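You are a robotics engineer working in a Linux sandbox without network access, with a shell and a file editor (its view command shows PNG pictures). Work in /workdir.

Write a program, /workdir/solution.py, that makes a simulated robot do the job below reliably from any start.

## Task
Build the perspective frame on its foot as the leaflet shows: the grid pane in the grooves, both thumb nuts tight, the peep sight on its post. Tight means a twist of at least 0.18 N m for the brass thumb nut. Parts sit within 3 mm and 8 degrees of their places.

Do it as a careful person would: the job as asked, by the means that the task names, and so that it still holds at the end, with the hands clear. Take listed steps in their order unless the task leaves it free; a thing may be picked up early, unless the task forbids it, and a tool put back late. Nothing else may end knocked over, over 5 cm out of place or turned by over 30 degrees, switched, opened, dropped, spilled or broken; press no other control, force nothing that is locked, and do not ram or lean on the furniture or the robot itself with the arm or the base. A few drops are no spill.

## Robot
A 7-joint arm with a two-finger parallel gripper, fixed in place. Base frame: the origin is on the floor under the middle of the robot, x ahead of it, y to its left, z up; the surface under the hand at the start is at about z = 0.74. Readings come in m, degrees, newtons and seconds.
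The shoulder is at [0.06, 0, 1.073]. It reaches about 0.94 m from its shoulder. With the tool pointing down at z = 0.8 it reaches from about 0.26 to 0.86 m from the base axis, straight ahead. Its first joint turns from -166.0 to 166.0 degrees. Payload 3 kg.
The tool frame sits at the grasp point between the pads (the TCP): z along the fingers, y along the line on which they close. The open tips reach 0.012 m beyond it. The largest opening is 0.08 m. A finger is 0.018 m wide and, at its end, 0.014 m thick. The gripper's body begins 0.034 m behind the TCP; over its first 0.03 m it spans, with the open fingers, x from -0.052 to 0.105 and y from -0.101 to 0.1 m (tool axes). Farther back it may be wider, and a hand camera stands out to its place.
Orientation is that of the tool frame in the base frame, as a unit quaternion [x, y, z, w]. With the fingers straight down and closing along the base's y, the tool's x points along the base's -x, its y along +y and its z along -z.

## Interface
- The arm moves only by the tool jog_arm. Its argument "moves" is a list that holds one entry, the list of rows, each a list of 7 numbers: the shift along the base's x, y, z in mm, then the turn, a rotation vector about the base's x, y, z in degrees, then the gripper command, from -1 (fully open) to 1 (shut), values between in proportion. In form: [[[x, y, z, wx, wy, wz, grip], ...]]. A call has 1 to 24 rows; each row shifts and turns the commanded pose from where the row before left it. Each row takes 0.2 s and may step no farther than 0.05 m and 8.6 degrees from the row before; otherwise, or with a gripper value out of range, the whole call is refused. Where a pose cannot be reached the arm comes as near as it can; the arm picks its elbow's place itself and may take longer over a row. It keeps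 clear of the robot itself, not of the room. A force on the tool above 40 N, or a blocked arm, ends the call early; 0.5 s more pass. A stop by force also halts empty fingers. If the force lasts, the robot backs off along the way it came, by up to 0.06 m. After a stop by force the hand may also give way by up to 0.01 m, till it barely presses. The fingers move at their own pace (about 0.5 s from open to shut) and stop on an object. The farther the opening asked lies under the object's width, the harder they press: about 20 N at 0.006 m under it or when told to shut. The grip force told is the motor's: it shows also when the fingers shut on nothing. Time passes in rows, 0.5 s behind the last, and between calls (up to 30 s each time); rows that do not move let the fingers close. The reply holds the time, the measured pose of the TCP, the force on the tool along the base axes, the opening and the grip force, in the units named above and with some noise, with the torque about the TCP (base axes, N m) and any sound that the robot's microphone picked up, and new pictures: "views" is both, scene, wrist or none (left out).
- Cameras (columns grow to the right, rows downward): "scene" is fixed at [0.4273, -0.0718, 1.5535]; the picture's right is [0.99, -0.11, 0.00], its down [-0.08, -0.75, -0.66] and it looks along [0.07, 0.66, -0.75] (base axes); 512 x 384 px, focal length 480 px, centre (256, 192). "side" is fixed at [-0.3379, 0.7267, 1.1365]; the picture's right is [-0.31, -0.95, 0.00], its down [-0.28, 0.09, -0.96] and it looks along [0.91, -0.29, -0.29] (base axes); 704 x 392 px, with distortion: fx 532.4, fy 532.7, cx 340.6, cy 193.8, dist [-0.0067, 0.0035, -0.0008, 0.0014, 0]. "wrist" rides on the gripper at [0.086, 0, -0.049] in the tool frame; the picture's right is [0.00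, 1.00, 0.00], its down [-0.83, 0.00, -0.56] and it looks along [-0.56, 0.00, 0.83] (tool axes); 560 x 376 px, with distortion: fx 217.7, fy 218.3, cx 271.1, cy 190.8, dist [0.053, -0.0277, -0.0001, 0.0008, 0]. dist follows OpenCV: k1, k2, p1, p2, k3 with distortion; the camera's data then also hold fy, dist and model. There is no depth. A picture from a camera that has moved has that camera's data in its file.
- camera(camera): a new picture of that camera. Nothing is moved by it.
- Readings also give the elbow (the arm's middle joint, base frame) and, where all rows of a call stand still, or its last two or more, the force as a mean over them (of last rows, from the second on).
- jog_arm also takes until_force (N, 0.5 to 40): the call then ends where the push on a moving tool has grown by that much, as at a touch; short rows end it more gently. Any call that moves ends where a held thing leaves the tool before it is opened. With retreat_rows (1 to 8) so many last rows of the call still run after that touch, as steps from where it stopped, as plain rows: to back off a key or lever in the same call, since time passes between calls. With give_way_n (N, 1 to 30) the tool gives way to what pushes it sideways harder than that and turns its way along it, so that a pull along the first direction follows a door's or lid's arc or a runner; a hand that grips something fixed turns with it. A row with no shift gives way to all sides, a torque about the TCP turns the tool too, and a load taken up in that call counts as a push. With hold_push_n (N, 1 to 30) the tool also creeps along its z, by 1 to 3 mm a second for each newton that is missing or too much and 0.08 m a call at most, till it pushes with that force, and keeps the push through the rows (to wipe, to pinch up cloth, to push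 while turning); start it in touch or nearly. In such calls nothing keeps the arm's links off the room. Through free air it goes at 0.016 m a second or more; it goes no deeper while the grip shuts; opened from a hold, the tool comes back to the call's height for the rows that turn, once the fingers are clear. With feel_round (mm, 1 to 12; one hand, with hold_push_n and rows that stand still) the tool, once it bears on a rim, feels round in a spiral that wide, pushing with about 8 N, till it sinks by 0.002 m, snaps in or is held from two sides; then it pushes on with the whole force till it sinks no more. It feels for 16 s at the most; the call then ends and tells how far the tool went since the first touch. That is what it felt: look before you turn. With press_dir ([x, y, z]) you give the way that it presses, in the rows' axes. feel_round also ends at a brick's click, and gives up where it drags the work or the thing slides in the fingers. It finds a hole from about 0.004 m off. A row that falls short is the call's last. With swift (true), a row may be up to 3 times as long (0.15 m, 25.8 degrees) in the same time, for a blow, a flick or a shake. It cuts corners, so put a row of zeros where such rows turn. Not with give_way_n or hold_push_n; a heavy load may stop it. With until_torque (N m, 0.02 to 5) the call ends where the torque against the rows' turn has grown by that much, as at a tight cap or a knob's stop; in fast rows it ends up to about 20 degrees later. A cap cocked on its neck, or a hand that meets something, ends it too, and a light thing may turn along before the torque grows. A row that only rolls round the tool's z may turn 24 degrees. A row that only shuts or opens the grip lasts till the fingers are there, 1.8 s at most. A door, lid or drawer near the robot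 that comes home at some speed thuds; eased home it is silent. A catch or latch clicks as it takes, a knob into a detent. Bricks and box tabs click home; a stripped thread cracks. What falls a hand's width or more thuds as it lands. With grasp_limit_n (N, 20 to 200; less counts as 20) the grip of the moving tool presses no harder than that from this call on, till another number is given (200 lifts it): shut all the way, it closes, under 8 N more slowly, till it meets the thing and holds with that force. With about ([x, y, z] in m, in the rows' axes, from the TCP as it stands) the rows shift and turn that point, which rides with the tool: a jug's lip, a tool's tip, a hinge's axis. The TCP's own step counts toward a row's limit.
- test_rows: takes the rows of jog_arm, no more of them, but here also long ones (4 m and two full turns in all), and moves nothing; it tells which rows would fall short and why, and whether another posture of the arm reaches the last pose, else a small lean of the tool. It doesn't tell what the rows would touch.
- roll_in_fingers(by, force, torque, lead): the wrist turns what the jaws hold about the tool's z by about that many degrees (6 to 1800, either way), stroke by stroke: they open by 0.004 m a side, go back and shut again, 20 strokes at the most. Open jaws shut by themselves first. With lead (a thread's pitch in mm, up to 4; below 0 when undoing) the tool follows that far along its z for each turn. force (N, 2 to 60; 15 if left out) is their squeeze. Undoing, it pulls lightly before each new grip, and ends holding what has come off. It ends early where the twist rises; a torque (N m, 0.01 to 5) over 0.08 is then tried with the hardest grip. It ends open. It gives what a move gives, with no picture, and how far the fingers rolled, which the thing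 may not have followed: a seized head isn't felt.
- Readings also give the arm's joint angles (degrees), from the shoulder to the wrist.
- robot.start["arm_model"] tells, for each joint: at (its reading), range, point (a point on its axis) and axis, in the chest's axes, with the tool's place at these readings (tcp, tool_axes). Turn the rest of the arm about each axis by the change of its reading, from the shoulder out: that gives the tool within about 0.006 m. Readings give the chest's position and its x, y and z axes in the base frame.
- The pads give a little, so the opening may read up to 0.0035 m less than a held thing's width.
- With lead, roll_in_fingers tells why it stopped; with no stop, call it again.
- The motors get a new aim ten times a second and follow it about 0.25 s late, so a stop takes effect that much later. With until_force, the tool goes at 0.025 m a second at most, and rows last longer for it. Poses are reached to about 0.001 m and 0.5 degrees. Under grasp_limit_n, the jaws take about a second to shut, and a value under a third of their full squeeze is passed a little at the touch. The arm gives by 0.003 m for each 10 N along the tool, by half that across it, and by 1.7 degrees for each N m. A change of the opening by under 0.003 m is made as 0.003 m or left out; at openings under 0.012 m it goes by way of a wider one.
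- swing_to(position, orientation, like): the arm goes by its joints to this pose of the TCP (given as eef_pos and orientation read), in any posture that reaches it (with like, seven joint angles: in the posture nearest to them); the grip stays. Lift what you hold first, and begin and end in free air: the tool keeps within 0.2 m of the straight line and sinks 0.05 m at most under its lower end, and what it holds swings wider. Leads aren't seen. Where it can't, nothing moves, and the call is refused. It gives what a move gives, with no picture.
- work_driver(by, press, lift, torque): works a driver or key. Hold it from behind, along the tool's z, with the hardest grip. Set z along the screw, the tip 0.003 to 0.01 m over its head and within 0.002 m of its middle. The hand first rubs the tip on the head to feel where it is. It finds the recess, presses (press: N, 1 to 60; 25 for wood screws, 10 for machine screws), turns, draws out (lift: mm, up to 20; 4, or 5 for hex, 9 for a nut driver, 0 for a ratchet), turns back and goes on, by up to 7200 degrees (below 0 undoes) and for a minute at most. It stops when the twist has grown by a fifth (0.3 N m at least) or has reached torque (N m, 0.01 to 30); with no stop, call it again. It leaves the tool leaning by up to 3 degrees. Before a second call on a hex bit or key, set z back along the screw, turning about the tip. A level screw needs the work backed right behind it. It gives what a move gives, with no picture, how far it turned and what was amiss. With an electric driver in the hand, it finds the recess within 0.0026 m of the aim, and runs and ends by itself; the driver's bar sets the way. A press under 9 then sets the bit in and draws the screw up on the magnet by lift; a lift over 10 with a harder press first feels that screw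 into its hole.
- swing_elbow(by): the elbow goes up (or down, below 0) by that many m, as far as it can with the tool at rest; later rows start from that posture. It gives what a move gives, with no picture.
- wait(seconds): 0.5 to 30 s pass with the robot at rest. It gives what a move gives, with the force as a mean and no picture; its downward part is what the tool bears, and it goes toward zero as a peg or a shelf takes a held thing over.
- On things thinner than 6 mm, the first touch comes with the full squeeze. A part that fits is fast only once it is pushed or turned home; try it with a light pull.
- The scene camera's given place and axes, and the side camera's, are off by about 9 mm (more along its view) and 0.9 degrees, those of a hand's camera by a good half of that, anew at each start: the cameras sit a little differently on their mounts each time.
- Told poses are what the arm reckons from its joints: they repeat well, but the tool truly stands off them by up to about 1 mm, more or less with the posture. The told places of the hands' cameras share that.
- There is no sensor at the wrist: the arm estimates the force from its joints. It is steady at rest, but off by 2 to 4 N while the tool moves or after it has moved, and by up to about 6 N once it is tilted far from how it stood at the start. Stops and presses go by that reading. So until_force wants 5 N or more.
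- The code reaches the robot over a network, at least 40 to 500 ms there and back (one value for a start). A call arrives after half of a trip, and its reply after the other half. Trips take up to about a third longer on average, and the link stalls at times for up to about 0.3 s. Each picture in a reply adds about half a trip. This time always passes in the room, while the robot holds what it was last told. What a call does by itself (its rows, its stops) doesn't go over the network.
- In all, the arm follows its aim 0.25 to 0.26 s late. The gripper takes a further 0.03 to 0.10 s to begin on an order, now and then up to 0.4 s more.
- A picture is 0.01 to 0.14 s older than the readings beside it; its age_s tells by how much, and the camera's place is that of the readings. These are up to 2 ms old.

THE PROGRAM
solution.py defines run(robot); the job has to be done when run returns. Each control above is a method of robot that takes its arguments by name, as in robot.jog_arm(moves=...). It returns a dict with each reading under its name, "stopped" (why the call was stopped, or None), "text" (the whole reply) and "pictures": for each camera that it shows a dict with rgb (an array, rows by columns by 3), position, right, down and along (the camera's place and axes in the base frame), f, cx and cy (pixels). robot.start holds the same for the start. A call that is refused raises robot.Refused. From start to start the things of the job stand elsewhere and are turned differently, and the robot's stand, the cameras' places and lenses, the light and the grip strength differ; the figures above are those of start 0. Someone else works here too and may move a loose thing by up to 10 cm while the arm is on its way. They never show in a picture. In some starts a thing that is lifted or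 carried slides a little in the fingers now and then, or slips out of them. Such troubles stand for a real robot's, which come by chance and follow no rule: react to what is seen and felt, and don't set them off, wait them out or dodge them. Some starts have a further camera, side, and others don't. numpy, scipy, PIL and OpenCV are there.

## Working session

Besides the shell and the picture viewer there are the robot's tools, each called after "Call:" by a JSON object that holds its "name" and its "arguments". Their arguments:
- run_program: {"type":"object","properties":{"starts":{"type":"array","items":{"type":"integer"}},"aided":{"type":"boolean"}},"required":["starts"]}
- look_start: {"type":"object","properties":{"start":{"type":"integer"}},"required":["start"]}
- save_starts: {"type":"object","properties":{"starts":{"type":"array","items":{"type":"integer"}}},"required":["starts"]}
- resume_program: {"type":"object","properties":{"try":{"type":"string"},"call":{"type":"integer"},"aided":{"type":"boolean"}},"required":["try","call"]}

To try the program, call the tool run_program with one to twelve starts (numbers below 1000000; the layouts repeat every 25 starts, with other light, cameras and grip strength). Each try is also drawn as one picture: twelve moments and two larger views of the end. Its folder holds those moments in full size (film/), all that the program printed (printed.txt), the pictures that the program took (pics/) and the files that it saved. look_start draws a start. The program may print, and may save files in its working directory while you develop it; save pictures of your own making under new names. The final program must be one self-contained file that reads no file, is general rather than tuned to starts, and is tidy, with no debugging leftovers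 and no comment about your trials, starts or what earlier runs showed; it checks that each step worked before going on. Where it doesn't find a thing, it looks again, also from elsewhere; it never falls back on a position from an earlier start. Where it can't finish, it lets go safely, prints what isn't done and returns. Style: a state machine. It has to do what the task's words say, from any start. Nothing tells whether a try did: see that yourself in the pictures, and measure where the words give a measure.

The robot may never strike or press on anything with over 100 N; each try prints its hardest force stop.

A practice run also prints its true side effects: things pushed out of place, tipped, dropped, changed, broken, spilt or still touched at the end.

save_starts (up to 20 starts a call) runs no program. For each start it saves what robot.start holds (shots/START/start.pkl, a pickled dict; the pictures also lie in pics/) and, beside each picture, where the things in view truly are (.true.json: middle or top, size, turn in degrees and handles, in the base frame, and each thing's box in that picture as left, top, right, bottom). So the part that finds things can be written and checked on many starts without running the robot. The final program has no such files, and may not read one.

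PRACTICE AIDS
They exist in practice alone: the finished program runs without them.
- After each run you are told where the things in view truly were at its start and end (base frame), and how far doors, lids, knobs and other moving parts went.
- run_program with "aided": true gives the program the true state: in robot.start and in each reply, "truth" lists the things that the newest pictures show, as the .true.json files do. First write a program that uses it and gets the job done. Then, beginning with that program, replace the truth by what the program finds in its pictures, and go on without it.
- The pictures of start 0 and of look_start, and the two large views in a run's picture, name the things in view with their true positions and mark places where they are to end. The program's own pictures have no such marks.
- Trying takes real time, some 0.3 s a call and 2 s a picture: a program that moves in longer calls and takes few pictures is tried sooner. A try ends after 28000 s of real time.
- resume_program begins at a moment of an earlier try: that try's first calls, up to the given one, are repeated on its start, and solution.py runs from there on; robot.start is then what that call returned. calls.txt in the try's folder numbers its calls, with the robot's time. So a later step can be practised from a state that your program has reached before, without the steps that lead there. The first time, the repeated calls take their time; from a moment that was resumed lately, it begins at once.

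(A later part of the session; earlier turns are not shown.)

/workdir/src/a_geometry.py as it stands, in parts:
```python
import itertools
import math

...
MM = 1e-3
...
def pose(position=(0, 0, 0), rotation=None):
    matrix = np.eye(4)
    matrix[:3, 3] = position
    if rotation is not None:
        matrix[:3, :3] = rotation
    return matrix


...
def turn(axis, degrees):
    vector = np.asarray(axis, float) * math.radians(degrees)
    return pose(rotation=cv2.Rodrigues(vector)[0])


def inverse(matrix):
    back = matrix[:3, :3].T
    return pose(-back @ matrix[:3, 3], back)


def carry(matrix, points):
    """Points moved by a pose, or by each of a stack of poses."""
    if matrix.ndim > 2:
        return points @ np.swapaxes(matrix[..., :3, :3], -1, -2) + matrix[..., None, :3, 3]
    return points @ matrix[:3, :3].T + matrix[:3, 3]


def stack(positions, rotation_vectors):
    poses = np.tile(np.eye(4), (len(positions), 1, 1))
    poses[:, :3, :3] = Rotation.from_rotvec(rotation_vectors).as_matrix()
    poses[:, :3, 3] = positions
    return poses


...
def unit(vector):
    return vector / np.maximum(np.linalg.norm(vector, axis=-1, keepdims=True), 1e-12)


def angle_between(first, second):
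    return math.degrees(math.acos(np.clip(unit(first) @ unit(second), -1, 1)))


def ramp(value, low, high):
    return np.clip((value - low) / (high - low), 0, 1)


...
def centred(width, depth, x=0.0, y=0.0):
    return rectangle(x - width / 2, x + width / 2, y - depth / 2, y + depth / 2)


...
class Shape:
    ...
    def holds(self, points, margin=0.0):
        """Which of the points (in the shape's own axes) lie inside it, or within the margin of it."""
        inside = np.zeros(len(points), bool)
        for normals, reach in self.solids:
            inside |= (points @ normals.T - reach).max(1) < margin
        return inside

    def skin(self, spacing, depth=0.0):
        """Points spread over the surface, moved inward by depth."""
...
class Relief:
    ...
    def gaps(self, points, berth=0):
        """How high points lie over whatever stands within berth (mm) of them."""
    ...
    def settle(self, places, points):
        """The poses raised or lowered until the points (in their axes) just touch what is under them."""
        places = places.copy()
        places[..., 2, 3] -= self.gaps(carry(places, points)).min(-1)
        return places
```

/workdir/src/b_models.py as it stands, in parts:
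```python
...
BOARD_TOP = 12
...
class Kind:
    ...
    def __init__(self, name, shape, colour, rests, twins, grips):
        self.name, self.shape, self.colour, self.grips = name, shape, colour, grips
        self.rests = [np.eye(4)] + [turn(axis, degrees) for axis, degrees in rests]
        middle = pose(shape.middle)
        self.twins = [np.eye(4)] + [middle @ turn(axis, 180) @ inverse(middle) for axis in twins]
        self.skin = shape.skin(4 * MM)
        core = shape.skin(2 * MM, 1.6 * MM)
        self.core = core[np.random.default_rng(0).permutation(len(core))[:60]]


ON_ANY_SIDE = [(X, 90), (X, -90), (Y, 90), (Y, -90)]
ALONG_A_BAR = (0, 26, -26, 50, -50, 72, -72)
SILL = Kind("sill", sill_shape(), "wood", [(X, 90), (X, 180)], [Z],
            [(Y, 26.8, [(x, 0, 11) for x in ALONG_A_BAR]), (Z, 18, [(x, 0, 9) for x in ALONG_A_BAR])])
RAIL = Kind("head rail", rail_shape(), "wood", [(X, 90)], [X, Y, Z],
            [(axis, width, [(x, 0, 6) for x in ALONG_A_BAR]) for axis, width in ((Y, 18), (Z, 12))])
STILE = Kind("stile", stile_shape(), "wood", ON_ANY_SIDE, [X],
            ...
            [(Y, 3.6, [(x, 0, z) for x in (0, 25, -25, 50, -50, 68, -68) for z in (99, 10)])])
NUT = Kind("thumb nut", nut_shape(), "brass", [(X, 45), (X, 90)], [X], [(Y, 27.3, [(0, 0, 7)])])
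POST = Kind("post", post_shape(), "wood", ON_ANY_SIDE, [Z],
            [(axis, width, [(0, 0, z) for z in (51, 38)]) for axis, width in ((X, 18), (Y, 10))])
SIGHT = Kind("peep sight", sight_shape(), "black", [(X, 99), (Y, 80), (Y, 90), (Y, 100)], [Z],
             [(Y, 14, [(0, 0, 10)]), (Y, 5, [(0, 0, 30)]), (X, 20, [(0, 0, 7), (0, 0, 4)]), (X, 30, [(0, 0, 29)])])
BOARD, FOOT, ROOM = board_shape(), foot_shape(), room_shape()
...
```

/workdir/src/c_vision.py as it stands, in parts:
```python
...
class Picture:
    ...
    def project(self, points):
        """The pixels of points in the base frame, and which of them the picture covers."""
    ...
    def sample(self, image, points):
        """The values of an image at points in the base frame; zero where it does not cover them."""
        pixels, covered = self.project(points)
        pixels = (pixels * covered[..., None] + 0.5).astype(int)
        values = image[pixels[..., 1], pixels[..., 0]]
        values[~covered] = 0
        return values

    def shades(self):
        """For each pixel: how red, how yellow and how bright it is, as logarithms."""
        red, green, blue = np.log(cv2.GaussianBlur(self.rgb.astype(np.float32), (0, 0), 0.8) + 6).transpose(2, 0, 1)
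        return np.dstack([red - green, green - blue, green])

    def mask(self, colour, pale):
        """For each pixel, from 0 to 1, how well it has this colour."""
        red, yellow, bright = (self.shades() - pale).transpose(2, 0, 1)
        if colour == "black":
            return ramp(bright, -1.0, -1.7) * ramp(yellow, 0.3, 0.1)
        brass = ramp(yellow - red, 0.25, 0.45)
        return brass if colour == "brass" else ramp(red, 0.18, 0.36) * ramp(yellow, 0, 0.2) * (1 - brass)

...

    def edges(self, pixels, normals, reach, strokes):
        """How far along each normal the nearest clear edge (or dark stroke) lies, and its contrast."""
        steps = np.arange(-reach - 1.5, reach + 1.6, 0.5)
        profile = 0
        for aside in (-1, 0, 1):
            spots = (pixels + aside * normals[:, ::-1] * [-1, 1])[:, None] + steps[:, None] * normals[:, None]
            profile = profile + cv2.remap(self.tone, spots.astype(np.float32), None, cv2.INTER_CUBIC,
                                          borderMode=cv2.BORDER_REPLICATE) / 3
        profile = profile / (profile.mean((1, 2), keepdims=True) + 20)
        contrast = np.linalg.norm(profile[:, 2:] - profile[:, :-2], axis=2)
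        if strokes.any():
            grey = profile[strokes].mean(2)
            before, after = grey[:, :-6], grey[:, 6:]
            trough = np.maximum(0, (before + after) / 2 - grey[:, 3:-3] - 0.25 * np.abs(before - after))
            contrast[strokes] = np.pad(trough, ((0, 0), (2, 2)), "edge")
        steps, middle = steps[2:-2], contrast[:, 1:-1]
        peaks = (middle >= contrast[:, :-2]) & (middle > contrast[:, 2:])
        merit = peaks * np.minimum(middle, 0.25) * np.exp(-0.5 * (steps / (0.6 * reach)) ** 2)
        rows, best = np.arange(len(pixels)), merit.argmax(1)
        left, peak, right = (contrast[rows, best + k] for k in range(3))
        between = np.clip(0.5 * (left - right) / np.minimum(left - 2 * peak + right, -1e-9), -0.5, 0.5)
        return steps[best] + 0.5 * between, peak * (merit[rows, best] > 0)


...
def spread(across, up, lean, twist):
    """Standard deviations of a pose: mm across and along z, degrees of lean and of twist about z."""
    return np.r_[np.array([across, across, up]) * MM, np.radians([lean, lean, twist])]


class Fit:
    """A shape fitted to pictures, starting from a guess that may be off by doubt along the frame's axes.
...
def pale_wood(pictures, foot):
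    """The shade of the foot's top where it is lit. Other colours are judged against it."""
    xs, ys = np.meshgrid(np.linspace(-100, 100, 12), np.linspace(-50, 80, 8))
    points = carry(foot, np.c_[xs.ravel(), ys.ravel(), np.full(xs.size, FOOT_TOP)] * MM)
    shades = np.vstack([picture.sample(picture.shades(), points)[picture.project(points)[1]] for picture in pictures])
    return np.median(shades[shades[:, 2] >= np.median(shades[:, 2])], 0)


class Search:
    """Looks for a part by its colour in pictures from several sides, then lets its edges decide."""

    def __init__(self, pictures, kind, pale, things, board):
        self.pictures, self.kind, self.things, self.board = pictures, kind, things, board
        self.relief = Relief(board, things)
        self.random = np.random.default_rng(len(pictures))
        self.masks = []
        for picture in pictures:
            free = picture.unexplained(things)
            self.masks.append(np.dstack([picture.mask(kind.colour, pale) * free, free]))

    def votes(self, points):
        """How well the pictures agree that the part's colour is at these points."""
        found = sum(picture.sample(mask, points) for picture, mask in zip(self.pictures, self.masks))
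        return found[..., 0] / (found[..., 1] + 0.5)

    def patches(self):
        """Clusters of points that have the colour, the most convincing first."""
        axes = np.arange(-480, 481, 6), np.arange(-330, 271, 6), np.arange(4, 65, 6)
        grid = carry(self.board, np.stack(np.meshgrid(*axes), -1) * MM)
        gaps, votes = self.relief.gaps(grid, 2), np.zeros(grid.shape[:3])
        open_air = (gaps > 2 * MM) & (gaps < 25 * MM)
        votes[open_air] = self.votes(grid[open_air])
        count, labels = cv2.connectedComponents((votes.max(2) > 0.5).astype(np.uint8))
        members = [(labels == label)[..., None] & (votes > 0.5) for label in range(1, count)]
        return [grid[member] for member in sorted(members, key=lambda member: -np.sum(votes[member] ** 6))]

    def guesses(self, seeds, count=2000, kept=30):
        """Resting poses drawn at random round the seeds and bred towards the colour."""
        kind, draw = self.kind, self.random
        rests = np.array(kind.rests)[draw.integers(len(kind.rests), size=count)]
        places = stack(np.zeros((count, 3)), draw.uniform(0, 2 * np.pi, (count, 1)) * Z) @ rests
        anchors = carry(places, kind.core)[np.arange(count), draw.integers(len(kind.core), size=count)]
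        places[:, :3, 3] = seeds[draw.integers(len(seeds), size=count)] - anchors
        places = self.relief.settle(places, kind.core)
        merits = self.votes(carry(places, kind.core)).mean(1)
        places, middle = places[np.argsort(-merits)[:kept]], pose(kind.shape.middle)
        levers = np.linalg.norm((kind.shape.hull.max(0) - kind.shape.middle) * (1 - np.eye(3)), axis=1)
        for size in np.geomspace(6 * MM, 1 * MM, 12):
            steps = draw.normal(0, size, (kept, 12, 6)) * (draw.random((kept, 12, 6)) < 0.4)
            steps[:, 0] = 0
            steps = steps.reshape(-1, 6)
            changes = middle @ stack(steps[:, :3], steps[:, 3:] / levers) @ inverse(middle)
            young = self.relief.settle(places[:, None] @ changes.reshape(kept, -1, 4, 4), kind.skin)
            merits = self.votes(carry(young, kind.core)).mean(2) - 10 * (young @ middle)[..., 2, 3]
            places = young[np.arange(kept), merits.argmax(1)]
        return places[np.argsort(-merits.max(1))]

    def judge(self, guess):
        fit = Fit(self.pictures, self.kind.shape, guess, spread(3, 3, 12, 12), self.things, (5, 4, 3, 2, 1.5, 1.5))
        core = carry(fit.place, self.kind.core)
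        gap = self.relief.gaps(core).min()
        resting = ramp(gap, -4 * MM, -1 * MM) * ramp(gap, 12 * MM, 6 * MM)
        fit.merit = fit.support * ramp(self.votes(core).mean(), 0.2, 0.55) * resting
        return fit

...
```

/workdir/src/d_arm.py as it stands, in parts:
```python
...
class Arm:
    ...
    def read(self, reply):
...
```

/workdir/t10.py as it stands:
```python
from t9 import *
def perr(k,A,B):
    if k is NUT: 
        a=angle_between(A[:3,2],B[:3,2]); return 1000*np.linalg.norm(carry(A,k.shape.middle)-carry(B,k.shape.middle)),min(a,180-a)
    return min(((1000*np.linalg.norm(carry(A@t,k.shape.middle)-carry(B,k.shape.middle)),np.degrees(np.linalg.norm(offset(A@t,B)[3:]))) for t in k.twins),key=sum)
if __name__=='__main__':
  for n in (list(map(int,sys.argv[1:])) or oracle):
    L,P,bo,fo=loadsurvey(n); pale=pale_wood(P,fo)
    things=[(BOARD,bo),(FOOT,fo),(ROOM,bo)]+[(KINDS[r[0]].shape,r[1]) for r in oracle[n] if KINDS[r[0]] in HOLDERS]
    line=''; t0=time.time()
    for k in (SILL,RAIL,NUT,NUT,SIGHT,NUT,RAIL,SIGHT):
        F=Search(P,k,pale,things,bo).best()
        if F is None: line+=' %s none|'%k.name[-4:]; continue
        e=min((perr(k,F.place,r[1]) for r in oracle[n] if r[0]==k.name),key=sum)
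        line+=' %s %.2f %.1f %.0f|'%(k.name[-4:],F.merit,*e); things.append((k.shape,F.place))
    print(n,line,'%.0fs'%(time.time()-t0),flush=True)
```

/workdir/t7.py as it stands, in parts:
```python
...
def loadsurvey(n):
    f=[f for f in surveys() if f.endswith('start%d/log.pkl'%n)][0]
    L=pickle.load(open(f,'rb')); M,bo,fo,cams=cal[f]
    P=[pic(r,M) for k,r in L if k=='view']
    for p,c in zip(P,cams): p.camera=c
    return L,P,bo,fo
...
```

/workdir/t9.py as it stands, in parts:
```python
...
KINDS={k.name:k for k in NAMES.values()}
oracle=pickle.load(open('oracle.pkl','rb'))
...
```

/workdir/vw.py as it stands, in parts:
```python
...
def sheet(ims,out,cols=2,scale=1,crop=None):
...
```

```bash
cat /tmp/a.txt /tmp/b.txt; top -bn1 | head -12
```

```text
100  sill 0.76 0.0 0| rail 0.93 0.1 0|  nut 0.76 0.2 1|  nut 0.74 1.4 7| ight 0.25 418.4 129|  nut 0.25 356.4 86| rail 0.00 470.8 23| ight 0.22 463.8 84| 54s
101  sill 0.85 0.1 0| rail 0.95 0.0 0|  nut 0.78 0.1 1|  nut 0.77 0.0 0| ight 0.81 0.0 0|  nut 0.29 289.1 76| rail 0.00 463.5 92| ight 0.25 622.4 122| 49s
102  sill 0.75 0.0 0| rail 0.85 0.0 0|  nut 0.74 0.1 1|  nut 0.79 0.2 1| ight 0.28 225.7 145|  nut 0.27 272.1 63| rail 0.00 513.8 34| ight 0.23 567.5 114| 50s
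103  sill 0.81 0.0 0| rail 0.95 0.0 0|  nut 0.74 0.1 2|  nut 0.81 0.1 1| ight 0.79 0.0 0|  nut 0.30 262.2 67| rail none| ight 0.22 415.7 126| 42s
104  sill 0.81 0.1 0| rail 0.93 0.0 0|  nut 0.67 0.0 0|  nut 0.80 0.6 5| ight 0.76 0.1 0|  nut 0.24 136.2 87| rail 0.00 445.9 112| ight 0.24 617.6 35| 54s
105  sill 0.82 1.4 6| rail 0.68 0.2 0|  nut 0.76 0.1 1|  nut 0.72 0.0 0| ight 0.83 0.0 0|  nut 0.28 211.1 87| rail 0.01 42.8 7| ight 0.20 557.5 116| 55s
106  sill 0.84 0.4 2| rail 0.95 0.1 0|  nut 0.76 0.1 0|  nut 0.79 0.0 0| ight 0.83 0.0 0|  nut 0.10 192.2 10| rail 0.00 308.8 118| ight 0.17 552.7 96| 51s
107  sill 0.82 0.6 2| rail 0.93 0.3 1|  nut 0.78 0.3 2|  nut 0.64 0.2 7| ight 0.84 0.0 0|  nut 0.29 260.7 33| rail 0.00 185.8 100| ight 0.32 556.9 177| 53s
108  sill 0.83 0.1 0| rail 0.77 0.0 0|  nut 0.75 0.2 2|  nut 0.77 0.1 1| ight 0.83 0.0 0|  nut 0.31 147.0 80| rail 0.00 286.2 115| ight 0.27 438.6 85| 61s
109  sill 0.81 2.3 5| rail 0.92 0.0 0|  nut 0.67 0.1 0|  nut 0.75 0.2 0| ight 0.75 0.1 0|  nut 0.30 206.1 63| rail 0.00 302.2 89| ight 0.24 571.7 16| 54s
110  sill 0.82 0.4 1| rail 0.94 0.0 0|  nut 0.80 0.1 0|  nut 0.82 0.3 2| ight 0.80 0.0 0|  nut 0.33 291.6 80| rail 0.00 295.6 91| ight 0.23 501.2 96| 59s
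112  sill 0.84 0.1 0| rail 0.88 0.3 0|  nut 0.84 0.1 0|  nut 0.77 0.1 1| ight 0.29 480.0 107|  nut 0.30 174.5 85| rail 0.01 161.5 31| ight 0.25 520.8 131| 58s
113  sill 0.79 0.1 0| rail 0.93 0.1 0|  nut 0.75 0.1 0|  nut 0.76 0.1 1| ight 0.81 0.0 0|  nut 0.32 282.7 80| rail 0.00 132.3 91| ight 0.28 550.6 160| 46s
114  sill 0.75 0.4 1| rail 0.90 0.0 0|  nut 0.83 0.5 5|  nut 0.74 0.0 0| ight 0.82 0.0 0|  nut 0.12 314.4 7| rail 0.00 462.4 80| ight 0.31 583.9 24| 42s
115  sill 0.83 0.1 1| rail 0.89 0.1 0|  nut 0.75 0.1 1|  nut 0.72 0.1 1| ight 0.82 0.0 0|  nut 0.22 320.6 88| rail 0.00 385.6 82| ight 0.28 439.0 105| 50s
116  sill 0.77 0.1 0| rail 0.95 0.1 0|  nut 0.77 0.1 0|  nut 0.74 0.0 0| ight 0.81 0.0 0|  nut 0.26 328.7 71| rail 0.00 303.7 115| ight 0.24 353.3 155| 60s
118  sill 0.72 0.9 2| rail 0.95 0.1 0|  nut 0.74 0.2 2|  nut 0.75 0.2 1| ight 0.29 542.4 108|  nut 0.32 347.9 71| rail 0.00 377.5 119| ight 0.27 536.8 106| 64s
119  sill 0.80 0.1 1| rail 0.95 0.0 0|  nut 0.70 0.0 1|  nut 0.77 0.2 0| ight 0.85 0.0 0|  nut 0.32 383.8 80| rail 0.00 293.5 113| ight 0.24 413.3 155| 58s
120  sill 0.84 0.3 1| rail 0.95 0.1 0|  nut 0.76 0.1 1|  nut 0.73 0.0 0| ight 0.83 0.0 0|  nut 0.35 337.9 63| rail 0.00 309.8 89| ight 0.37 448.2 24| 61s
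121  sill 0.76 1.8 8| rail 0.88 0.0 0|  nut 0.70 0.1 2|  nut 0.56 3.6 2| ight 0.84 0.0 0|  nut 0.25 433.7 70| rail 0.00 406.6 115| ight 0.25 433.0 108| 56s
122  sill 0.73 0.1 0| rail 0.93 0.0 0|  nut 0.74 0.1 0|  nut 0.80 0.1 0| ight 0.77 0.0 0|  nut 0.29 374.1 67| rail 0.00 366.8 95| ight 0.23 480.0 120| 45s
top - 04:24:56 up  1:00,  0 users,  load average: 2.05, 1.88, 1.17
Tasks: 85 total, 3 running, 82 sleep, 0 d-sleep, 0 stopped, 0 zombie
%Cpu(s):100.0 us,  0.0 sy,  0.0 ni,  0.0 id,  0.0 wa,  0.0 hi,  0.0 si,  0.0 st 
MiB Mem :   3984.7 total,   3157.1 free,    645.6 used,    403.3 buff/cache     
MiB Swap:      0.0 total,      0.0 free,      0.0 used.   3339.2 avail Mem 

  PID USER      PR  NI    VIRT    RES    SHR S  %CPU  %MEM     TIME+ COMMAND
 2782 agent     20   0  565360 185560  51500 R  99.3   4.5   9:40.70 python3.13
 2781 agent     20   0  643032 181376  51416 R  94.3   4.4   9:40.81 python3.13
    1 root      10 -10   65556  13312   9984 S   5.0   0.3   0:12.70 process_a+
  441 root      20   0   41932  29172   5648 S   5.0   0.7   0:19.51 python3.13
    2 root      20   0       0      0      0 S   0.0   0.0   0:00.00 kthreadd
```

```bash
cd /workdir && kill -- -$(cat /tmp/bash_jobs.1000/c8f9536593ac/pid); cat > t11.py <<'E'
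from t10 import *
for n in map(int,sys.argv[1:]):
    L,P,bo,fo=loadsurvey(n); pale=pale_wood(P,fo)
    things=[(BOARD,bo),(FOOT,fo),(ROOM,bo)]+[(KINDS[r[0]].shape,r[1]) for r in oracle[n] if r[0]!='peep sight']
    S=Search(P,SIGHT,pale,things,bo); T=[r[1] for r in oracle[n] if r[0]=='peep sight'][0]
    print(n,carry(inverse(bo)@T,SIGHT.shape.middle)*1000,S.votes(carry(T,SIGHT.core)).mean())
    for s in S.patches()[:9]:
        b=carry(inverse(bo),s)*1000; print('  ',len(s),b.min(0).round(),b.max(0).round(),S.votes(s).max())
E
python t11.py 100 102 112 118
```

```text
100 [  93.11 -207.33    6.57] 0.5213701
   239 [-222.  -72.   16.] [-186.   72.   34.] 0.85074335
   56 [216.   0.  16.] [252.  42.  52.] 0.8
   29 [234. -42.  16.] [252. -12.  34.] 0.8
   39 [-312.  -54.   16.] [-276.  -30.   34.] 0.7788296
   39 [-312.   36.   16.] [-276.   72.   34.] 0.6974194
   46 [  84. -222.    4.] [ 102. -186.   22.] 0.7664126
   13 [-252.  -36.   16.] [-252.   36.   16.] 0.6666667
   17 [-330.   42.   16.] [-318.   66.   34.] 0.6666667
   10 [180. -12.  28.] [186.  12.  52.] 0.6666667
102 [ 256.84 -184.99    6.86] 0.40701428
   130 [216. -12.  16.] [264.  66.  52.] 0.8
   107 [-198.  -72.   16.] [-186.   84.   28.] 0.85714287
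   39 [-312.  -60.   16.] [-270.  -30.   34.] 0.7455904
   36 [-312.   36.   16.] [-276.   72.   34.] 0.7607226
   35 [-156.  -48.   16.] [-144.   48.   40.] 0.72121495
   16 [-336.   42.   16.] [-318.   66.   34.] 0.6666667
   17 [-336.  -60.   16.] [-318.  -42.   34.] 0.61599004
   7 [180. -12.  28.] [186.  12.  52.] 0.6666667
   7 [ 252. -180.    4.] [ 264. -168.   10.] 0.6666667
112 [ 176.05 -184.84    6.45] 0.4859648
   162 [-216.  -96.   16.] [-186.   90.   34.] 0.84812826
   64 [216.  -0.  16.] [258.  42.  52.] 0.8
   36 [-306.   36.   16.] [-270.   66.   34.] 0.74142575
   28 [-306.  -54.   16.] [-276.  -30.   34.] 0.6916121
   28 [ 162. -192.    4.] [ 186. -162.   22.] 0.7746381
   21 [-336.   42.   16.] [-318.   66.   34.] 0.6666667
   24 [-336.  -60.   16.] [-318.  -42.   34.] 0.6666667
   7 [-240.  -36.   16.] [-240.  -18.   22.] 0.6666667
   4 [180.   0.  28.] [186.   6.  52.] 0.6666667
118 [249.24  42.87  34.49] 0.8737308
   198 [216.  -6.  16.] [288.  72.  52.] 0.90909094
   207 [-222.  -66.   16.] [-186.   60.   34.] 0.8284319
   34 [-312.  -54.   16.] [-270.  -36.   34.] 0.8027693
   39 [-306.   36.   16.] [-276.   66.   34.] 0.7907499
   38 [-156.  -30.   16.] [-144.   48.   40.] 0.8
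   13 [-252.  -42.   16.] [-252.   30.   16.] 0.6666667
   3 [180.  -0.  34.] [186.   6.  52.] 0.6666667
   3 [192.  18.  16.] [198.  18.  22.] 0.6301985
   1 [-156.  -48.   40.] [-156.  -48.   40.] 0.6666667
```

```bash
cd /workdir && python - <<'E'
s=open('/workdir/src/c_vision.py').read()
old=s[s.index('    def mask(self, colour, pale):'):s.index('    def edges(self, pixels')]
new='''    def cover(self, solids):
        """1 for the pixels that these solids, given by their corners, fill."""
        filled = np.zeros((self.height, self.width), np.uint8)
        for corners in solids:
            pixels, covered = self.project(corners)
            if covered.any():
                cv2.fillConvexPoly(filled, cv2.convexHull(pixels.clip(-2000, 2000).round().astype(np.int32)), 1)
        return cv2.dilate(filled, np.ones((3, 3), np.uint8))

    def ballot(self, colour, pale, things, board):
        """For each pixel: how well it has the colour, and how far that counts.

        Fingers don't count, nor does colour that belongs to a thing whose place is known.
        """
        red, yellow, bright = (self.shades() - pale).transpose(2, 0, 1)
        match = ramp(yellow - red, 0.25, 0.45)
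        if colour == "wood":
            match = ramp(red, 0.18, 0.36) * ramp(yellow, 0, 0.2) * (1 - match)
        elif colour == "black":
            tiles = [carry(board, np.c_[centred(68, 62, x, y), np.full(4, BOARD_TOP)] * MM)
                     for x in range(-306, 307, 68) for y in range(-124, 125, 62)]
            match = ramp(bright + 0.8 * self.cover(tiles), -0.5, -1.0) * ramp(yellow, 0.25, 0.05)
        known = self.cover([carry(place, corners) for shape, place in things if shape is not ROOM
                            for corners in shape.corners[shape in (BOARD, FOOT):]])
        seen = 1.0 - self.cover([carry(place, corners) for shape, place in self.screens for corners in shape.corners])
        return np.dstack([match * (1 - known) * seen, (1 - match * known) * seen])

'''
s=s.replace(old,new)
old=s[s.index('        self.masks = []\n'):s.index('    def patches(self):')]
new='''        self.ballots = [picture.ballot(kind.colour, pale, things, board) for picture in pictures]

    def votes(self, points):
        """How well the pictures agree that the part's colour is at these points."""
        found = sum(picture.sample(ballot, points) for picture, ballot in zip(self.pictures, self.ballots))
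        return found[..., 0] / (found[..., 1] + 0.5)

'''
s=s.replace(old,new)
old=s[s.index('    def judge(self, guess):'):]
new='''    def judge(self, guess, doubt=spread(3, 3, 12, 12), frame=None):
        fit = Fit(self.pictures, self.kind.shape, guess, doubt, self.things, (5, 4, 3, 2, 1.5, 1.5), frame)
        core = carry(fit.place, self.kind.core)
        gap = self.relief.gaps(core).min()
        resting = ramp(gap, -4 * MM, -1 * MM) * ramp(gap, 12 * MM, 6 * MM)
        fit.merit = fit.support * ramp(self.votes(core).mean(), 0.15, 0.45) * resting
        return fit

    def polish(self, fit):
        """The best of this fit, those from its turned-over twins and, by preference, those lying flat."""
        middle = pose(self.kind.shape.middle)
        flips = [turn(axis, degrees) for axis in (X, Y, Z) for degrees in (25, -25, 50, -50, 90, 180, 270)]
        fits = [fit] + [self.judge(fit.place @ middle @ flip @ inverse(middle)) for flip in flips]
        fit = max(fits, key=lambda other: other.merit)
        flat = self.relief.settle(self.kind.levelled(fit.place), self.kind.skin)
        flat = self.judge(flat, spread(3, 0.5, 0.1, 8), pose(carry(flat, self.kind.shape.middle)))
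        return flat if flat.merit > fit.merit - 0.06 else fit

    def best(self):
        """The best fit, or None if nothing has the colour."""
        fits = []
        for seeds in self.patches()[:5]:
            fits.append(max(map(self.judge, self.guesses(seeds)[:12]), key=lambda fit: fit.merit))
            if fits[-1].merit > 0.55:
                break
        return self.polish(max(fits, key=lambda fit: fit.merit)) if fits else None
'''
s=s.replace(old,new)
open('/workdir/src/c_vision.py','w').write(s)
s=open('/workdir/src/b_models.py').read()
s=s.replace('''        self.core = core[np.random.default_rng(0).permutation(len(core))[:60]]
''','''        self.core = core[np.random.default_rng(0).permutation(len(core))[:60]]

    def levelled(self, place):
        """The place turned about the part's middle until it lies on the nearest steady side."""
        ups = [place[:3, :3] @ (rest @ twin)[2, :3] for rest in self.rests for twin in self.twins]
        up = max(ups, key=lambda direction: direction[2])
        centre = pose(carry(place, self.shape.middle))
        return centre @ turn(unit(np.cross(up, Z)), angle_between(up, Z)) @ inverse(centre) @ place
''')
s=s.replace('[(X, 45), (X, 90)], [X], [(Y, 27.3','[(X, 90)], [X], [(Y, 27.3')
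s=s.replace('[(X, 99), (Y, 80), (Y, 90), (Y, 100)]','[(X, 99), (Y, 80), (Y, 90)]')
open('/workdir/src/b_models.py','w').write(s)
E
python t11.py 100 102 112 118; sed -i 's/(SILL,RAIL,NUT,NUT,SIGHT,NUT,RAIL,SIGHT)/(SILL,RAIL,NUT,NUT,SIGHT)/' t10.py
export OMP_NUM_THREADS=1; (python t10.py 100 101 102 103 104 105 106 107 108 109 110 111 > /tmp/a.txt &  python t10.py 112 113 114 115 116 118 119 120 121 122 123 124 > /tmp/b.txt; wait); cat /tmp/a.txt /tmp/b.txt
```

```text
100 [  93.11 -207.33    6.57] 0.8349120256228324
   99 [  84. -228.    4.] [ 102. -186.   22.] 0.9230769230769231
   14 [-108.  192.   52.] [-72. 204.  64.] 0.7909391109759991
   1 [-288.  -36.   28.] [-288.  -36.   28.] 0.5527847876915565
   1 [-90. 180.  22.] [-90. 180.  22.] 0.5093987696729644
102 [ 256.84 -184.99    6.86] 0.8371513216583816
   95 [ 240. -204.    4.] [ 270. -162.   22.] 0.8888888888888888
   5 [-72. 192.  52.] [-60. 198.  58.] 0.7325262597710857
   4 [-42. 192.  52.] [-36. 204.  64.] 0.7514170919145856
   1 [-264. -162.    4.] [-264. -162.    4.] 0.5110143465461033
112 [ 176.05 -184.84    6.45] 0.8527386172945961
   107 [ 162. -204.    4.] [ 186. -162.   22.] 0.9230769230769231
   1 [-90. 198.  58.] [-90. 198.  58.] 0.5299844008225661
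118 [249.24  42.87  34.49] 0.7082729528180458
   110 [234.  24.  16.] [288.  66.  34.] 0.9090909090909091
   12 [-90. 186.  40.] [-72. 204.  64.] 0.8672681955190805
   10 [-114.  192.   46.] [-102.  204.   64.] 0.6894303835355319
   2 [-288.  -36.   22.] [-288.  -36.   28.] 0.5280159583458534
   1 [-72. 168.   4.] [-72. 168.   4.] 0.5052541545623557
100  sill 0.73 0.2 1| rail 0.93 0.1 1|  nut 0.79 0.1 0|  nut 0.69 0.6 1| ight 0.76 0.1 1| 14s
101  sill 0.84 0.2 1| rail 0.94 0.2 1|  nut 0.74 0.1 1|  nut 0.76 0.0 0| ight 0.81 0.2 0| 14s
102  sill 0.72 0.2 1| rail 0.85 0.0 0|  nut 0.80 0.1 1|  nut 0.71 0.1 0| ight 0.76 0.2 1| 16s
103  sill 0.70 5.7 1| rail 0.95 0.1 1|  nut 0.70 0.2 2|  nut 0.76 0.1 0| ight 0.79 0.1 0| 15s
104  sill 0.82 0.0 0| rail 0.93 0.0 0|  nut 0.76 0.3 1|  nut 0.67 0.1 1| ight 0.36 484.7 101| 18s
105  sill 0.81 0.4 2| rail 0.70 0.1 0|  nut 0.80 0.1 1|  nut 0.71 0.0 0| ight 0.83 0.1 0| 13s
106  sill 0.71 2.6 5| rail 0.95 0.0 0|  nut 0.73 0.2 1|  nut 0.76 0.1 0| ight 0.83 0.1 0| 12s
107  sill 0.84 0.2 1| rail 0.92 0.0 0|  nut 0.76 0.2 1|  nut 0.60 0.7 7| ight 0.84 0.2 0| 13s
108  sill 0.48 176.7 166| rail 0.52 168.7 90|  nut 0.73 0.2 0|  nut 0.71 0.1 0| ight 0.83 0.1 0| 24s
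109  sill 0.79 1.9 7| rail 0.92 0.0 0|  nut 0.66 0.1 0|  nut 0.76 0.2 0| ight 0.74 0.4 0| 15s
110  sill 0.82 0.2 1| rail 0.94 0.0 0|  nut 0.74 0.1 0|  nut 0.82 0.2 3| ight 0.80 0.0 0| 15s
111  sill 0.83 0.4 2| rail 0.78 6.9 0|  nut 0.77 0.1 0|  nut 0.70 0.1 1| ight 0.43 388.2 102| 17s
112  sill 0.84 0.3 1| rail 0.88 0.2 0|  nut 0.84 0.1 0|  nut 0.76 0.1 1| ight 0.82 0.1 0| 14s
113  sill 0.59 8.4 43| rail 0.92 0.1 0|  nut 0.76 0.1 0|  nut 0.57 3.1 22| ight 0.81 0.3 0| 16s
114  sill 0.84 0.2 1| rail 0.90 0.0 0|  nut 0.81 0.2 1|  nut 0.78 0.1 1| ight 0.82 0.1 0| 11s
115  sill 0.82 0.1 1| rail 0.89 0.3 1|  nut 0.72 0.2 1|  nut 0.64 0.3 1| ight 0.81 0.1 0| 14s
116  sill 0.77 0.4 2| rail 0.93 0.0 0|  nut 0.75 0.2 0|  nut 0.75 0.2 0| ight 0.81 0.1 0| 15s
118  sill 0.82 0.2 1| rail 0.95 0.0 0|  nut 0.73 0.1 0|  nut 0.73 0.2 1| ight 0.58 0.2 1| 18s
119  sill 0.86 0.3 2| rail 0.95 0.1 0|  nut 0.68 0.4 0|  nut 0.73 0.4 0| ight 0.86 0.1 0| 14s
120  sill 0.83 0.4 2| rail 0.95 0.1 0|  nut 0.73 0.1 0|  nut 0.72 0.0 0| ight 0.83 0.0 0| 13s
121  sill 0.75 0.3 1| rail 0.87 0.1 2|  nut 0.55 1.0 3|  nut 0.71 0.1 1| ight 0.84 0.1 0| 14s
122  sill 0.73 0.3 1| rail 0.91 0.1 1|  nut 0.72 0.2 1|  nut 0.81 0.0 0| ight 0.76 0.1 1| 13s
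123  sill 0.83 0.4 1| rail 0.95 0.0 0|  nut 0.71 0.2 1|  nut 0.15 358.8 89| ight 0.83 0.0 0| 14s
124  sill 0.80 1.0 1| rail 0.95 0.1 0|  nut 0.75 0.2 1|  nut 0.81 0.2 1| ight 0.81 0.1 0| 15s
```

```bash
cd /workdir && python - <<'E'
s=open('/workdir/src/c_vision.py').read()
old=s[s.index('    def guesses(self, seeds'):]
new='''    def guesses(self, seeds, rest, leaning):
        """Poses drawn at random round the seeds, lying this way up, and bred towards the colour."""
        kind, draw, count, kept = self.kind, self.random, 600, 8
        places = stack(np.zeros((count, 3)), draw.uniform(0, 2 * np.pi, (count, 1)) * Z) @ rest
        anchors = carry(places, kind.core)[np.arange(count), draw.integers(len(kind.core), size=count)]
        places[:, :3, 3] = seeds[draw.integers(len(seeds), size=count)] - anchors
        places = self.relief.settle(places, kind.core)
        places = places[np.argsort(-self.votes(carry(places, kind.core)).mean(1))[:kept]]
        middle = pose(kind.shape.middle) @ inverse(rest)
        levers = np.linalg.norm(np.ptp(carry(rest, kind.shape.hull), axis=0) / 2 * (1 - np.eye(3)), axis=1)
        for size in np.geomspace(8 * MM, 1 * MM, 12):
            steps = draw.normal(0, size, (kept, 16, 6)) * (draw.random((kept, 16, 6)) < 0.6) * [1, 1, 0, leaning, leaning, 1]
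            steps[:, 0] = 0
            steps = steps.reshape(-1, 6)
            changes = middle @ stack(steps[:, :3], steps[:, 3:] / levers) @ inverse(middle)
            young = self.relief.settle(places[:, None] @ changes.reshape(kept, -1, 4, 4), kind.skin)
            merits = self.votes(carry(young, kind.core)).mean(2)
            places = young[np.arange(kept), merits.argmax(1)]
        return places[np.argsort(-merits.max(1))[:3]]

    def judge(self, guess, flat=False):
        doubt = spread(4, 0.5, 0.1, 8) if flat else spread(4, 4, 12, 12)
        fit = Fit(self.pictures, self.kind.shape, guess, doubt, self.things, (6, 4, 3, 2, 1.5, 1.5),
                  pose(carry(guess, self.kind.shape.middle)))
        core = carry(fit.place, self.kind.core)
        gap = self.relief.gaps(core).min()
        resting = ramp(gap, -4 * MM, -1 * MM) * ramp(gap, 12 * MM, 6 * MM)
        fit.merit = fit.support * ramp(self.votes(core).mean(), 0.1, 0.4) * resting * (1.06 if flat else 1)
        return fit

    def polish(self, fit):
        """Tries the fit shifted, turned over and laid flat for as long as that improves it."""
        middle = pose(self.kind.shape.middle)
        changes = [turn(axis, degrees) for axis in (X, Y, Z) for degrees in (25, -25, 90, 180, 270)]
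        changes += [pose(axis * way * MM) for axis in (X, Y, Z) for way in (7, -7)]
        for _ in range(3):
            fits = [self.judge(fit.place @ middle @ change @ inverse(middle)) for change in changes]
            for other in (fit, max(fits, key=MERIT)):
                fits.append(self.judge(self.relief.settle(self.kind.levelled(other.place), self.kind.skin), True))
            before, fit = fit.merit, max([fit] + fits, key=MERIT)
            if fit.merit < before + 0.04:
                break
        return fit

    def best(self):
        """The best fit, or None if nothing has the colour."""
        fits = []
        for seeds in self.patches()[:4]:
            fits += [self.judge(guess, not leaning) for rest in self.kind.rests for leaning in (0, 1)
                     for guess in self.guesses(seeds, rest, leaning)]
            if max(map(MERIT, fits)) > 0.62:
                break
        return self.polish(max(fits, key=MERIT)) if fits else None
'''
s=s.replace(old,new).replace("class Search:",'MERIT = operator.attrgetter("merit")\n\n\nclass Search:')
open('/workdir/src/c_vision.py','w').write(s)
E
sed -i 's/^import math/import math\nimport operator/' src/a_geometry.py
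python t11.py 104 111
export OMP_NUM_THREADS=1; (python t10.py 100 101 102 103 104 105 106 107 108 109 110 111 > /tmp/a.txt &  python t10.py 112 113 114 115 116 118 119 120 121 122 123 124 > /tmp/b.txt; wait); cat /tmp/a.txt /tmp/b.txt
```

```text
104 [331.14 -35.13  34.83] 0.7646612781576753
   77 [312. -42.   4.] [354. -24.  34.] 0.9090909090909091
   10 [-90. 186.  40.] [-72. 204.  64.] 0.7454980744255914
   8 [-108.  192.   46.] [-102.  204.   64.] 0.730230842917053
   1 [-90. 192.  46.] [-90. 192.  46.] 0.8888307718130258
111 [247.95  -3.17  34.87] 0.809537617329441
   142 [228. -18.  16.] [288.  30.  34.] 0.9230769230769231
   21 [-114.  186.   40.] [-78. 204.  64.] 0.7864292992485894
   1 [-90. 204.  64.] [-90. 204.  64.] 0.5588964982466265
   1 [-120.  180.   28.] [-120.  180.   28.] 0.5301097469538945
100  sill 0.78 0.3 1| rail 0.99 0.1 1|  nut 0.78 0.1 1|  nut 0.74 1.9 10| ight 0.80 0.1 1| 29s
101  sill 0.90 0.2 1| rail 1.00 0.2 1|  nut 0.78 0.1 1|  nut 0.76 0.0 0| ight 0.86 0.2 0| 22s
102  sill 0.77 0.2 1| rail 0.85 0.0 0|  nut 0.75 0.1 0|  nut 0.80 0.2 1| ight 0.80 0.1 1| 31s
103  sill 0.86 0.2 1| rail 1.00 0.1 1|  nut 0.89 0.2 0|  nut 0.74 0.2 2| ight 0.84 0.1 0| 25s
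104  sill 0.86 0.0 0| rail 0.98 0.0 0|  nut 0.71 0.1 1|  nut 0.81 0.3 1| ight 0.80 0.3 0| 20s
105  sill 0.86 0.4 2| rail 0.75 0.2 0|  nut 0.82 0.1 0|  nut 0.71 0.0 0| ight 0.88 0.1 0| 24s
106  sill 0.90 0.2 1| rail 1.01 0.0 0|  nut 0.80 0.1 1|  nut 0.85 0.1 0| ight 0.88 0.1 1| 23s
107  sill 0.89 0.2 1| rail 0.98 0.0 0|  nut 0.81 0.2 1|  nut 0.67 1.0 9| ight 0.89 0.2 0| 21s
108  sill 0.88 0.4 2| rail 0.77 0.2 0|  nut 0.76 0.1 0|  nut 0.77 0.1 0| ight 0.88 0.1 0| 33s
109  sill 0.84 1.9 7| rail 0.98 0.0 0|  nut 0.76 0.2 1|  nut 0.67 0.0 0| ight 0.79 0.4 0| 24s
110  sill 0.70 3.6 1| rail 1.00 0.0 0|  nut 0.86 0.3 1|  nut 0.83 0.2 2| ight 0.85 0.0 0| 32s
111  sill 0.88 0.4 2| rail 0.64 6.2 46|  nut 0.83 0.4 2|  nut 0.71 0.0 0| ight 0.51 383.2 113| 43s
112  sill 0.89 0.3 1| rail 0.93 0.2 0|  nut 0.84 0.1 0|  nut 0.91 0.2 0| ight 0.87 0.1 0| 25s
113  sill 0.84 0.2 1| rail 0.97 0.1 0|  nut 0.75 0.1 0|  nut 0.75 0.2 1| ight 0.86 0.3 0| 25s
114  sill 0.90 0.2 1| rail 0.95 0.0 0|  nut 0.87 0.4 3|  nut 0.77 0.1 1| ight 0.87 0.1 0| 21s
115  sill 0.87 0.1 1| rail 0.94 0.3 1|  nut 0.77 0.2 1|  nut 0.88 0.2 1| ight 0.86 0.1 0| 20s
116  sill 0.81 0.4 2| rail 0.99 0.0 0|  nut 0.80 0.2 0|  nut 0.74 0.0 0| ight 0.86 0.1 0| 22s
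118  sill 0.87 0.2 1| rail 1.01 0.0 0|  nut 0.78 0.1 0|  nut 0.77 0.1 1| ight 0.61 0.2 1| 27s
119  sill 0.91 0.3 2| rail 1.00 0.1 0|  nut 0.73 0.0 0|  nut 0.80 0.4 0| ight 0.91 0.1 0| 20s
120  sill 0.89 0.4 2| rail 1.01 0.1 0|  nut 0.78 0.1 0|  nut 0.72 0.1 0| ight 0.88 0.0 0| 22s
121  sill 0.80 0.3 1| rail 0.92 0.1 2|  nut 0.71 0.2 1|  nut 0.59 1.5 14| ight 0.89 0.1 0| 33s
122  sill 0.78 0.4 1| rail 0.97 0.1 1|  nut 0.78 0.2 1|  nut 0.61 0.9 4| ight 0.81 0.1 1| 29s
123  sill 0.88 0.4 1| rail 1.01 0.0 0|  nut 0.75 0.2 1|  nut 0.27 360.9 82| ight 0.88 0.0 0| 29s
124  sill 0.90 0.8 1| rail 1.01 0.1 0|  nut 0.83 0.2 1|  nut 0.84 0.1 1| ight 0.86 0.1 0| 20s
```

```bash
cd /workdir && cat > t12.py <<'E'
from t10 import *
ims=[]
for n,name,i in ((111,'peep sight',0),(111,'head rail',0),(123,'thumb nut',0),(118,'peep sight',0)):
    L,P,bo,fo=loadsurvey(n); r=[r for r in oracle[n] if r[0]==name][i]; k=KINDS[name]; c=carry(r[1],k.shape.middle)
    print(r[2],r[3])
    P=sorted(P,key=lambda p:(not p.project(c)[1])*10+np.linalg.norm(p.camera[:3,3]-c))[:6]
    for p in P: ims.append(cv2.resize(draw(p,[(k.shape,r[1])] if 0 else [],3,0.6,crop=(c,35 if k is not RAIL else 100)),(230,230)))
sheet(ims,'v/a.png',6)
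E
python t12.py
```

```text
0.5880518351911764 {'name': 'peep sight', 'centre': [0.672, 0.378, 0.774], 'size': [0.03, 0.014, 0.044], 'yaw': -145.0, 'tilt': 0, 'foot_top_z': [0.752, 0.796]}
0.8751870138284502 {'name': 'head rail', 'centre': [0.242, 0.573, 0.754], 'size': [0.216, 0.018, 0.012], 'yaw': 145.0, 'tilt': 17, 'foot_top_z': [0.74, 0.768]}
0.43246807204300375 {'name': 'brass thumb nut', 'centre': [0.831, 0.411, 0.759], 'size': [0.028, 0.027, 0.014], 'yaw': 80.0, 'tilt': 0, 'foot_top_z': [0.752, 0.766]}
0.5412481840688761 {'name': 'peep sight', 'centre': [0.67, 0.445, 0.774], 'size': [0.03, 0.014, 0.044], 'yaw': -75.0, 'tilt': 0, 'foot_top_z': [0.752, 0.796]}
```

View /workdir/v/a.png

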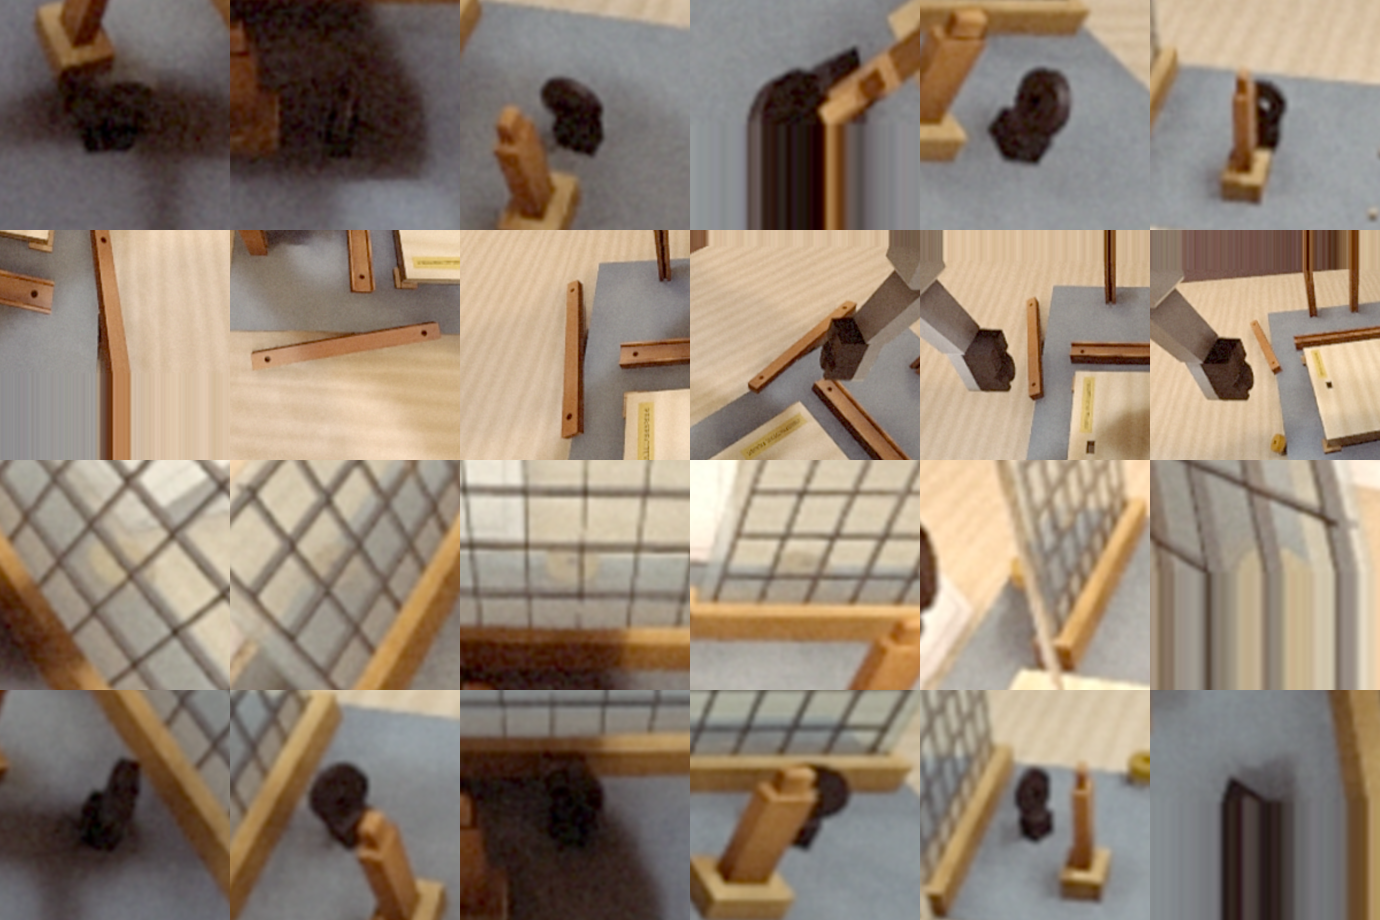

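```bash
cd /workdir && OMP_NUM_THREADS=1 python -m cProfile -s tottime t10.py 110 | head -30
```

```text
110  sill 0.70 3.6 1| rail 1.00 0.0 0|  nut 0.86 0.3 1|  nut 0.83 0.2 2| ight 0.85 0.0 0| 36s
         9601245 function calls (9586085 primitive calls) in 36.172 seconds

   Ordered by: internal time

   ncalls  tottime  percall  cumtime  percall filename:lineno(function)
   103179    5.469    0.000    6.065    0.000 c_vision.py:26(project)
   528496    4.356    0.000    4.356    0.000 {method 'reduce' of 'numpy.ufunc' objects}
    65394    3.444    0.000    7.370    0.000 a_geometry.py:158(blocks)
    13515    3.443    0.000    8.329    0.001 c_vision.py:79(edges)
    40545    3.436    0.000    3.436    0.000 {remap}
   168539    2.895    0.000    2.902    0.000 a_geometry.py:39(carry)
     9198    1.710    0.000    3.726    0.000 c_vision.py:39(sample)
     1200    1.081    0.001    1.797    0.001 a_geometry.py:210(cells)
    96299    0.790    0.000    0.802    0.000 _methods.py:98(_clip)
     6120    0.752    0.000    1.024    0.000 c_vision.py:124(crowded)
     6120    0.636    0.000   11.518    0.002 c_vision.py:106(__init__)
     1037    0.563    0.001    3.388    0.003 a_geometry.py:225(gaps)
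    13515    0.534    0.000   12.838    0.001 c_vision.py:141(measure)
   116725    0.470    0.000    0.543    0.000 shape_base.py:380(stack)
    19635    0.420    0.000    2.626    0.000 c_vision.py:135(lay)
   119387    0.407    0.000    1.534    0.000 _linalg.py:2623(norm)
    35267    0.377    0.000    0.494    0.000 _index_tricks_impl.py:344(__getitem__)
      340    0.246    0.001   26.390    0.078 c_vision.py:169(__init__)
    76478    0.233    0.000    0.480    0.000 a_geometry.py:34(inverse)
    84093    0.233    0.000    0.233    0.000 {method 'astype' of 'numpy.ndarray' objects}
    13531    0.198    0.000    0.629    0.000 numeric.py:1556(cross)
     2048    0.149    0.000    0.343    0.000 a_geometry.py:53(rotation_vector)
    81291    0.149    0.000    0.227    0.000 numeric.py:1420(normalize_axis_tuple)
   142534    0.148    0.000    0.846    0.000 fromnumeric.py:69(_wrapreduction)
```

```bash
cd /workdir && python - <<'E'
s=open('/workdir/src/c_vision.py').read()
old=s[s.index('    def polish(self, fit):'):]
new='''    def jolts(self, count, size, free=1, frame=np.eye(4)):
        """Random small moves of the part, each taking its corners about that far."""
        levers = np.linalg.norm(np.ptp(carry(frame, self.kind.shape.hull), axis=0) / 2 * (1 - np.eye(3)), axis=1)
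        steps = self.random.normal(0, size, (count, 6)) * (self.random.random((count, 6)) < 0.6) * free
        middle = pose(self.kind.shape.middle) @ inverse(frame)
        return middle @ stack(steps[:, :3], steps[:, 3:] / levers) @ inverse(middle)

    def polish(self, fit):
        """Tries the fit jolted, turned over and laid flat for as long as that improves it."""
        middle = pose(self.kind.shape.middle)
        flips = [middle @ turn(axis, degrees) @ inverse(middle) for axis in (X, Y, Z) for degrees in (25, -25, 90, 180)]
        for _ in range(4):
            guesses = fit.place @ np.array([*flips, *self.jolts(8 if fit.merit > 0.75 else 24, 4 * MM)])
            fits = [self.judge(guess) for guess in self.relief.settle(guesses, self.kind.skin)]
            for other in (fit, max(fits, key=MERIT)):
                fits.append(self.judge(self.relief.settle(self.kind.levelled(other.place), self.kind.skin), True))
            before, fit = fit.merit, max([fit] + fits, key=MERIT)
            if fit.merit < before + 0.03:
                break
        return fit

    def best(self):
        """The best fit, or None if nothing has the colour."""
        fits = []
        for seeds in self.patches()[:4]:
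            fits += [self.judge(guess, not leaning) for rest in self.kind.rests for leaning in (0, 1)
                     for guess in self.guesses(seeds, rest, leaning)]
            if max(map(MERIT, fits)) > 0.62:
                break
        return self.polish(max(fits, key=MERIT)) if fits else None
'''
s=s.replace(old,new)
old=s[s.index("        middle = pose(kind.shape.middle) @ inverse(rest)"):s.index("            merits = self.votes(carry(young")]
new='''        for size in np.geomspace(8 * MM, 1 * MM, 12):
            changes = self.jolts(kept * 16, size, [1, 1, 0, leaning, leaning, 1], rest).reshape(kept, 16, 4, 4)
            changes[:, 0] = np.eye(4)
            young = self.relief.settle(places[:, None] @ changes, kind.skin[::3])
'''
s=s.replace(old,new)
s=s.replace('''        open_air = (gaps > 2 * MM) & (gaps < 25 * MM)
''','''        open_air = (gaps > 2 * MM) & (gaps < 25 * MM)
        open_air[open_air] = ~ROOM.holds(carry(self.relief.back, grid[open_air]), 14 * MM)
''')
open('/workdir/src/c_vision.py','w').write(s)
E
export OMP_NUM_THREADS=1; (python t10.py 100 102 107 110 111 > /tmp/a.txt &  python t10.py 113 118 121 122 123 > /tmp/b.txt; wait); cat /tmp/a.txt /tmp/b.txt
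```

```text
100  sill 0.78 0.3 1| rail 0.99 0.1 1|  nut 0.76 0.2 2|  nut 0.75 0.3 2| ight 0.80 0.1 1| 25s
102  sill 0.77 0.2 1| rail 0.85 0.0 0|  nut 0.76 0.1 0|  nut 0.71 0.2 0| ight 0.80 0.1 1| 29s
107  sill 0.89 0.2 1| rail 0.98 0.0 0|  nut 0.81 0.2 1|  nut 0.65 0.4 7| ight 0.89 0.2 0| 21s
110  sill 0.87 0.2 1| rail 1.00 0.0 0|  nut 0.78 0.1 0|  nut 0.83 0.3 2| ight 0.85 0.0 0| 28s
111  sill 0.88 0.4 2| rail 0.90 0.1 0|  nut 0.83 0.1 0|  nut 0.71 0.0 0| ight 0.65 0.2 0| 32s
113  sill 0.84 0.2 1| rail 0.97 0.1 0|  nut 0.75 0.0 0|  nut 0.76 0.3 1| ight 0.86 0.3 0| 26s
118  sill 0.87 0.2 1| rail 1.01 0.0 0|  nut 0.78 0.1 0|  nut 0.77 0.3 1| ight 0.61 0.2 1| 28s
121  sill 0.80 0.3 1| rail 0.92 0.1 2|  nut 0.70 0.2 1|  nut 0.59 1.4 12| ight 0.89 0.1 0| 27s
122  sill 0.77 0.3 1| rail 0.97 0.1 1|  nut 0.78 0.2 1|  nut 0.62 1.7 12| ight 0.81 0.1 1| 24s
123  sill 0.88 0.4 1| rail 1.01 0.0 0|  nut 0.77 0.2 1|  nut 0.27 361.0 82| ight 0.88 0.0 0| 30s
```

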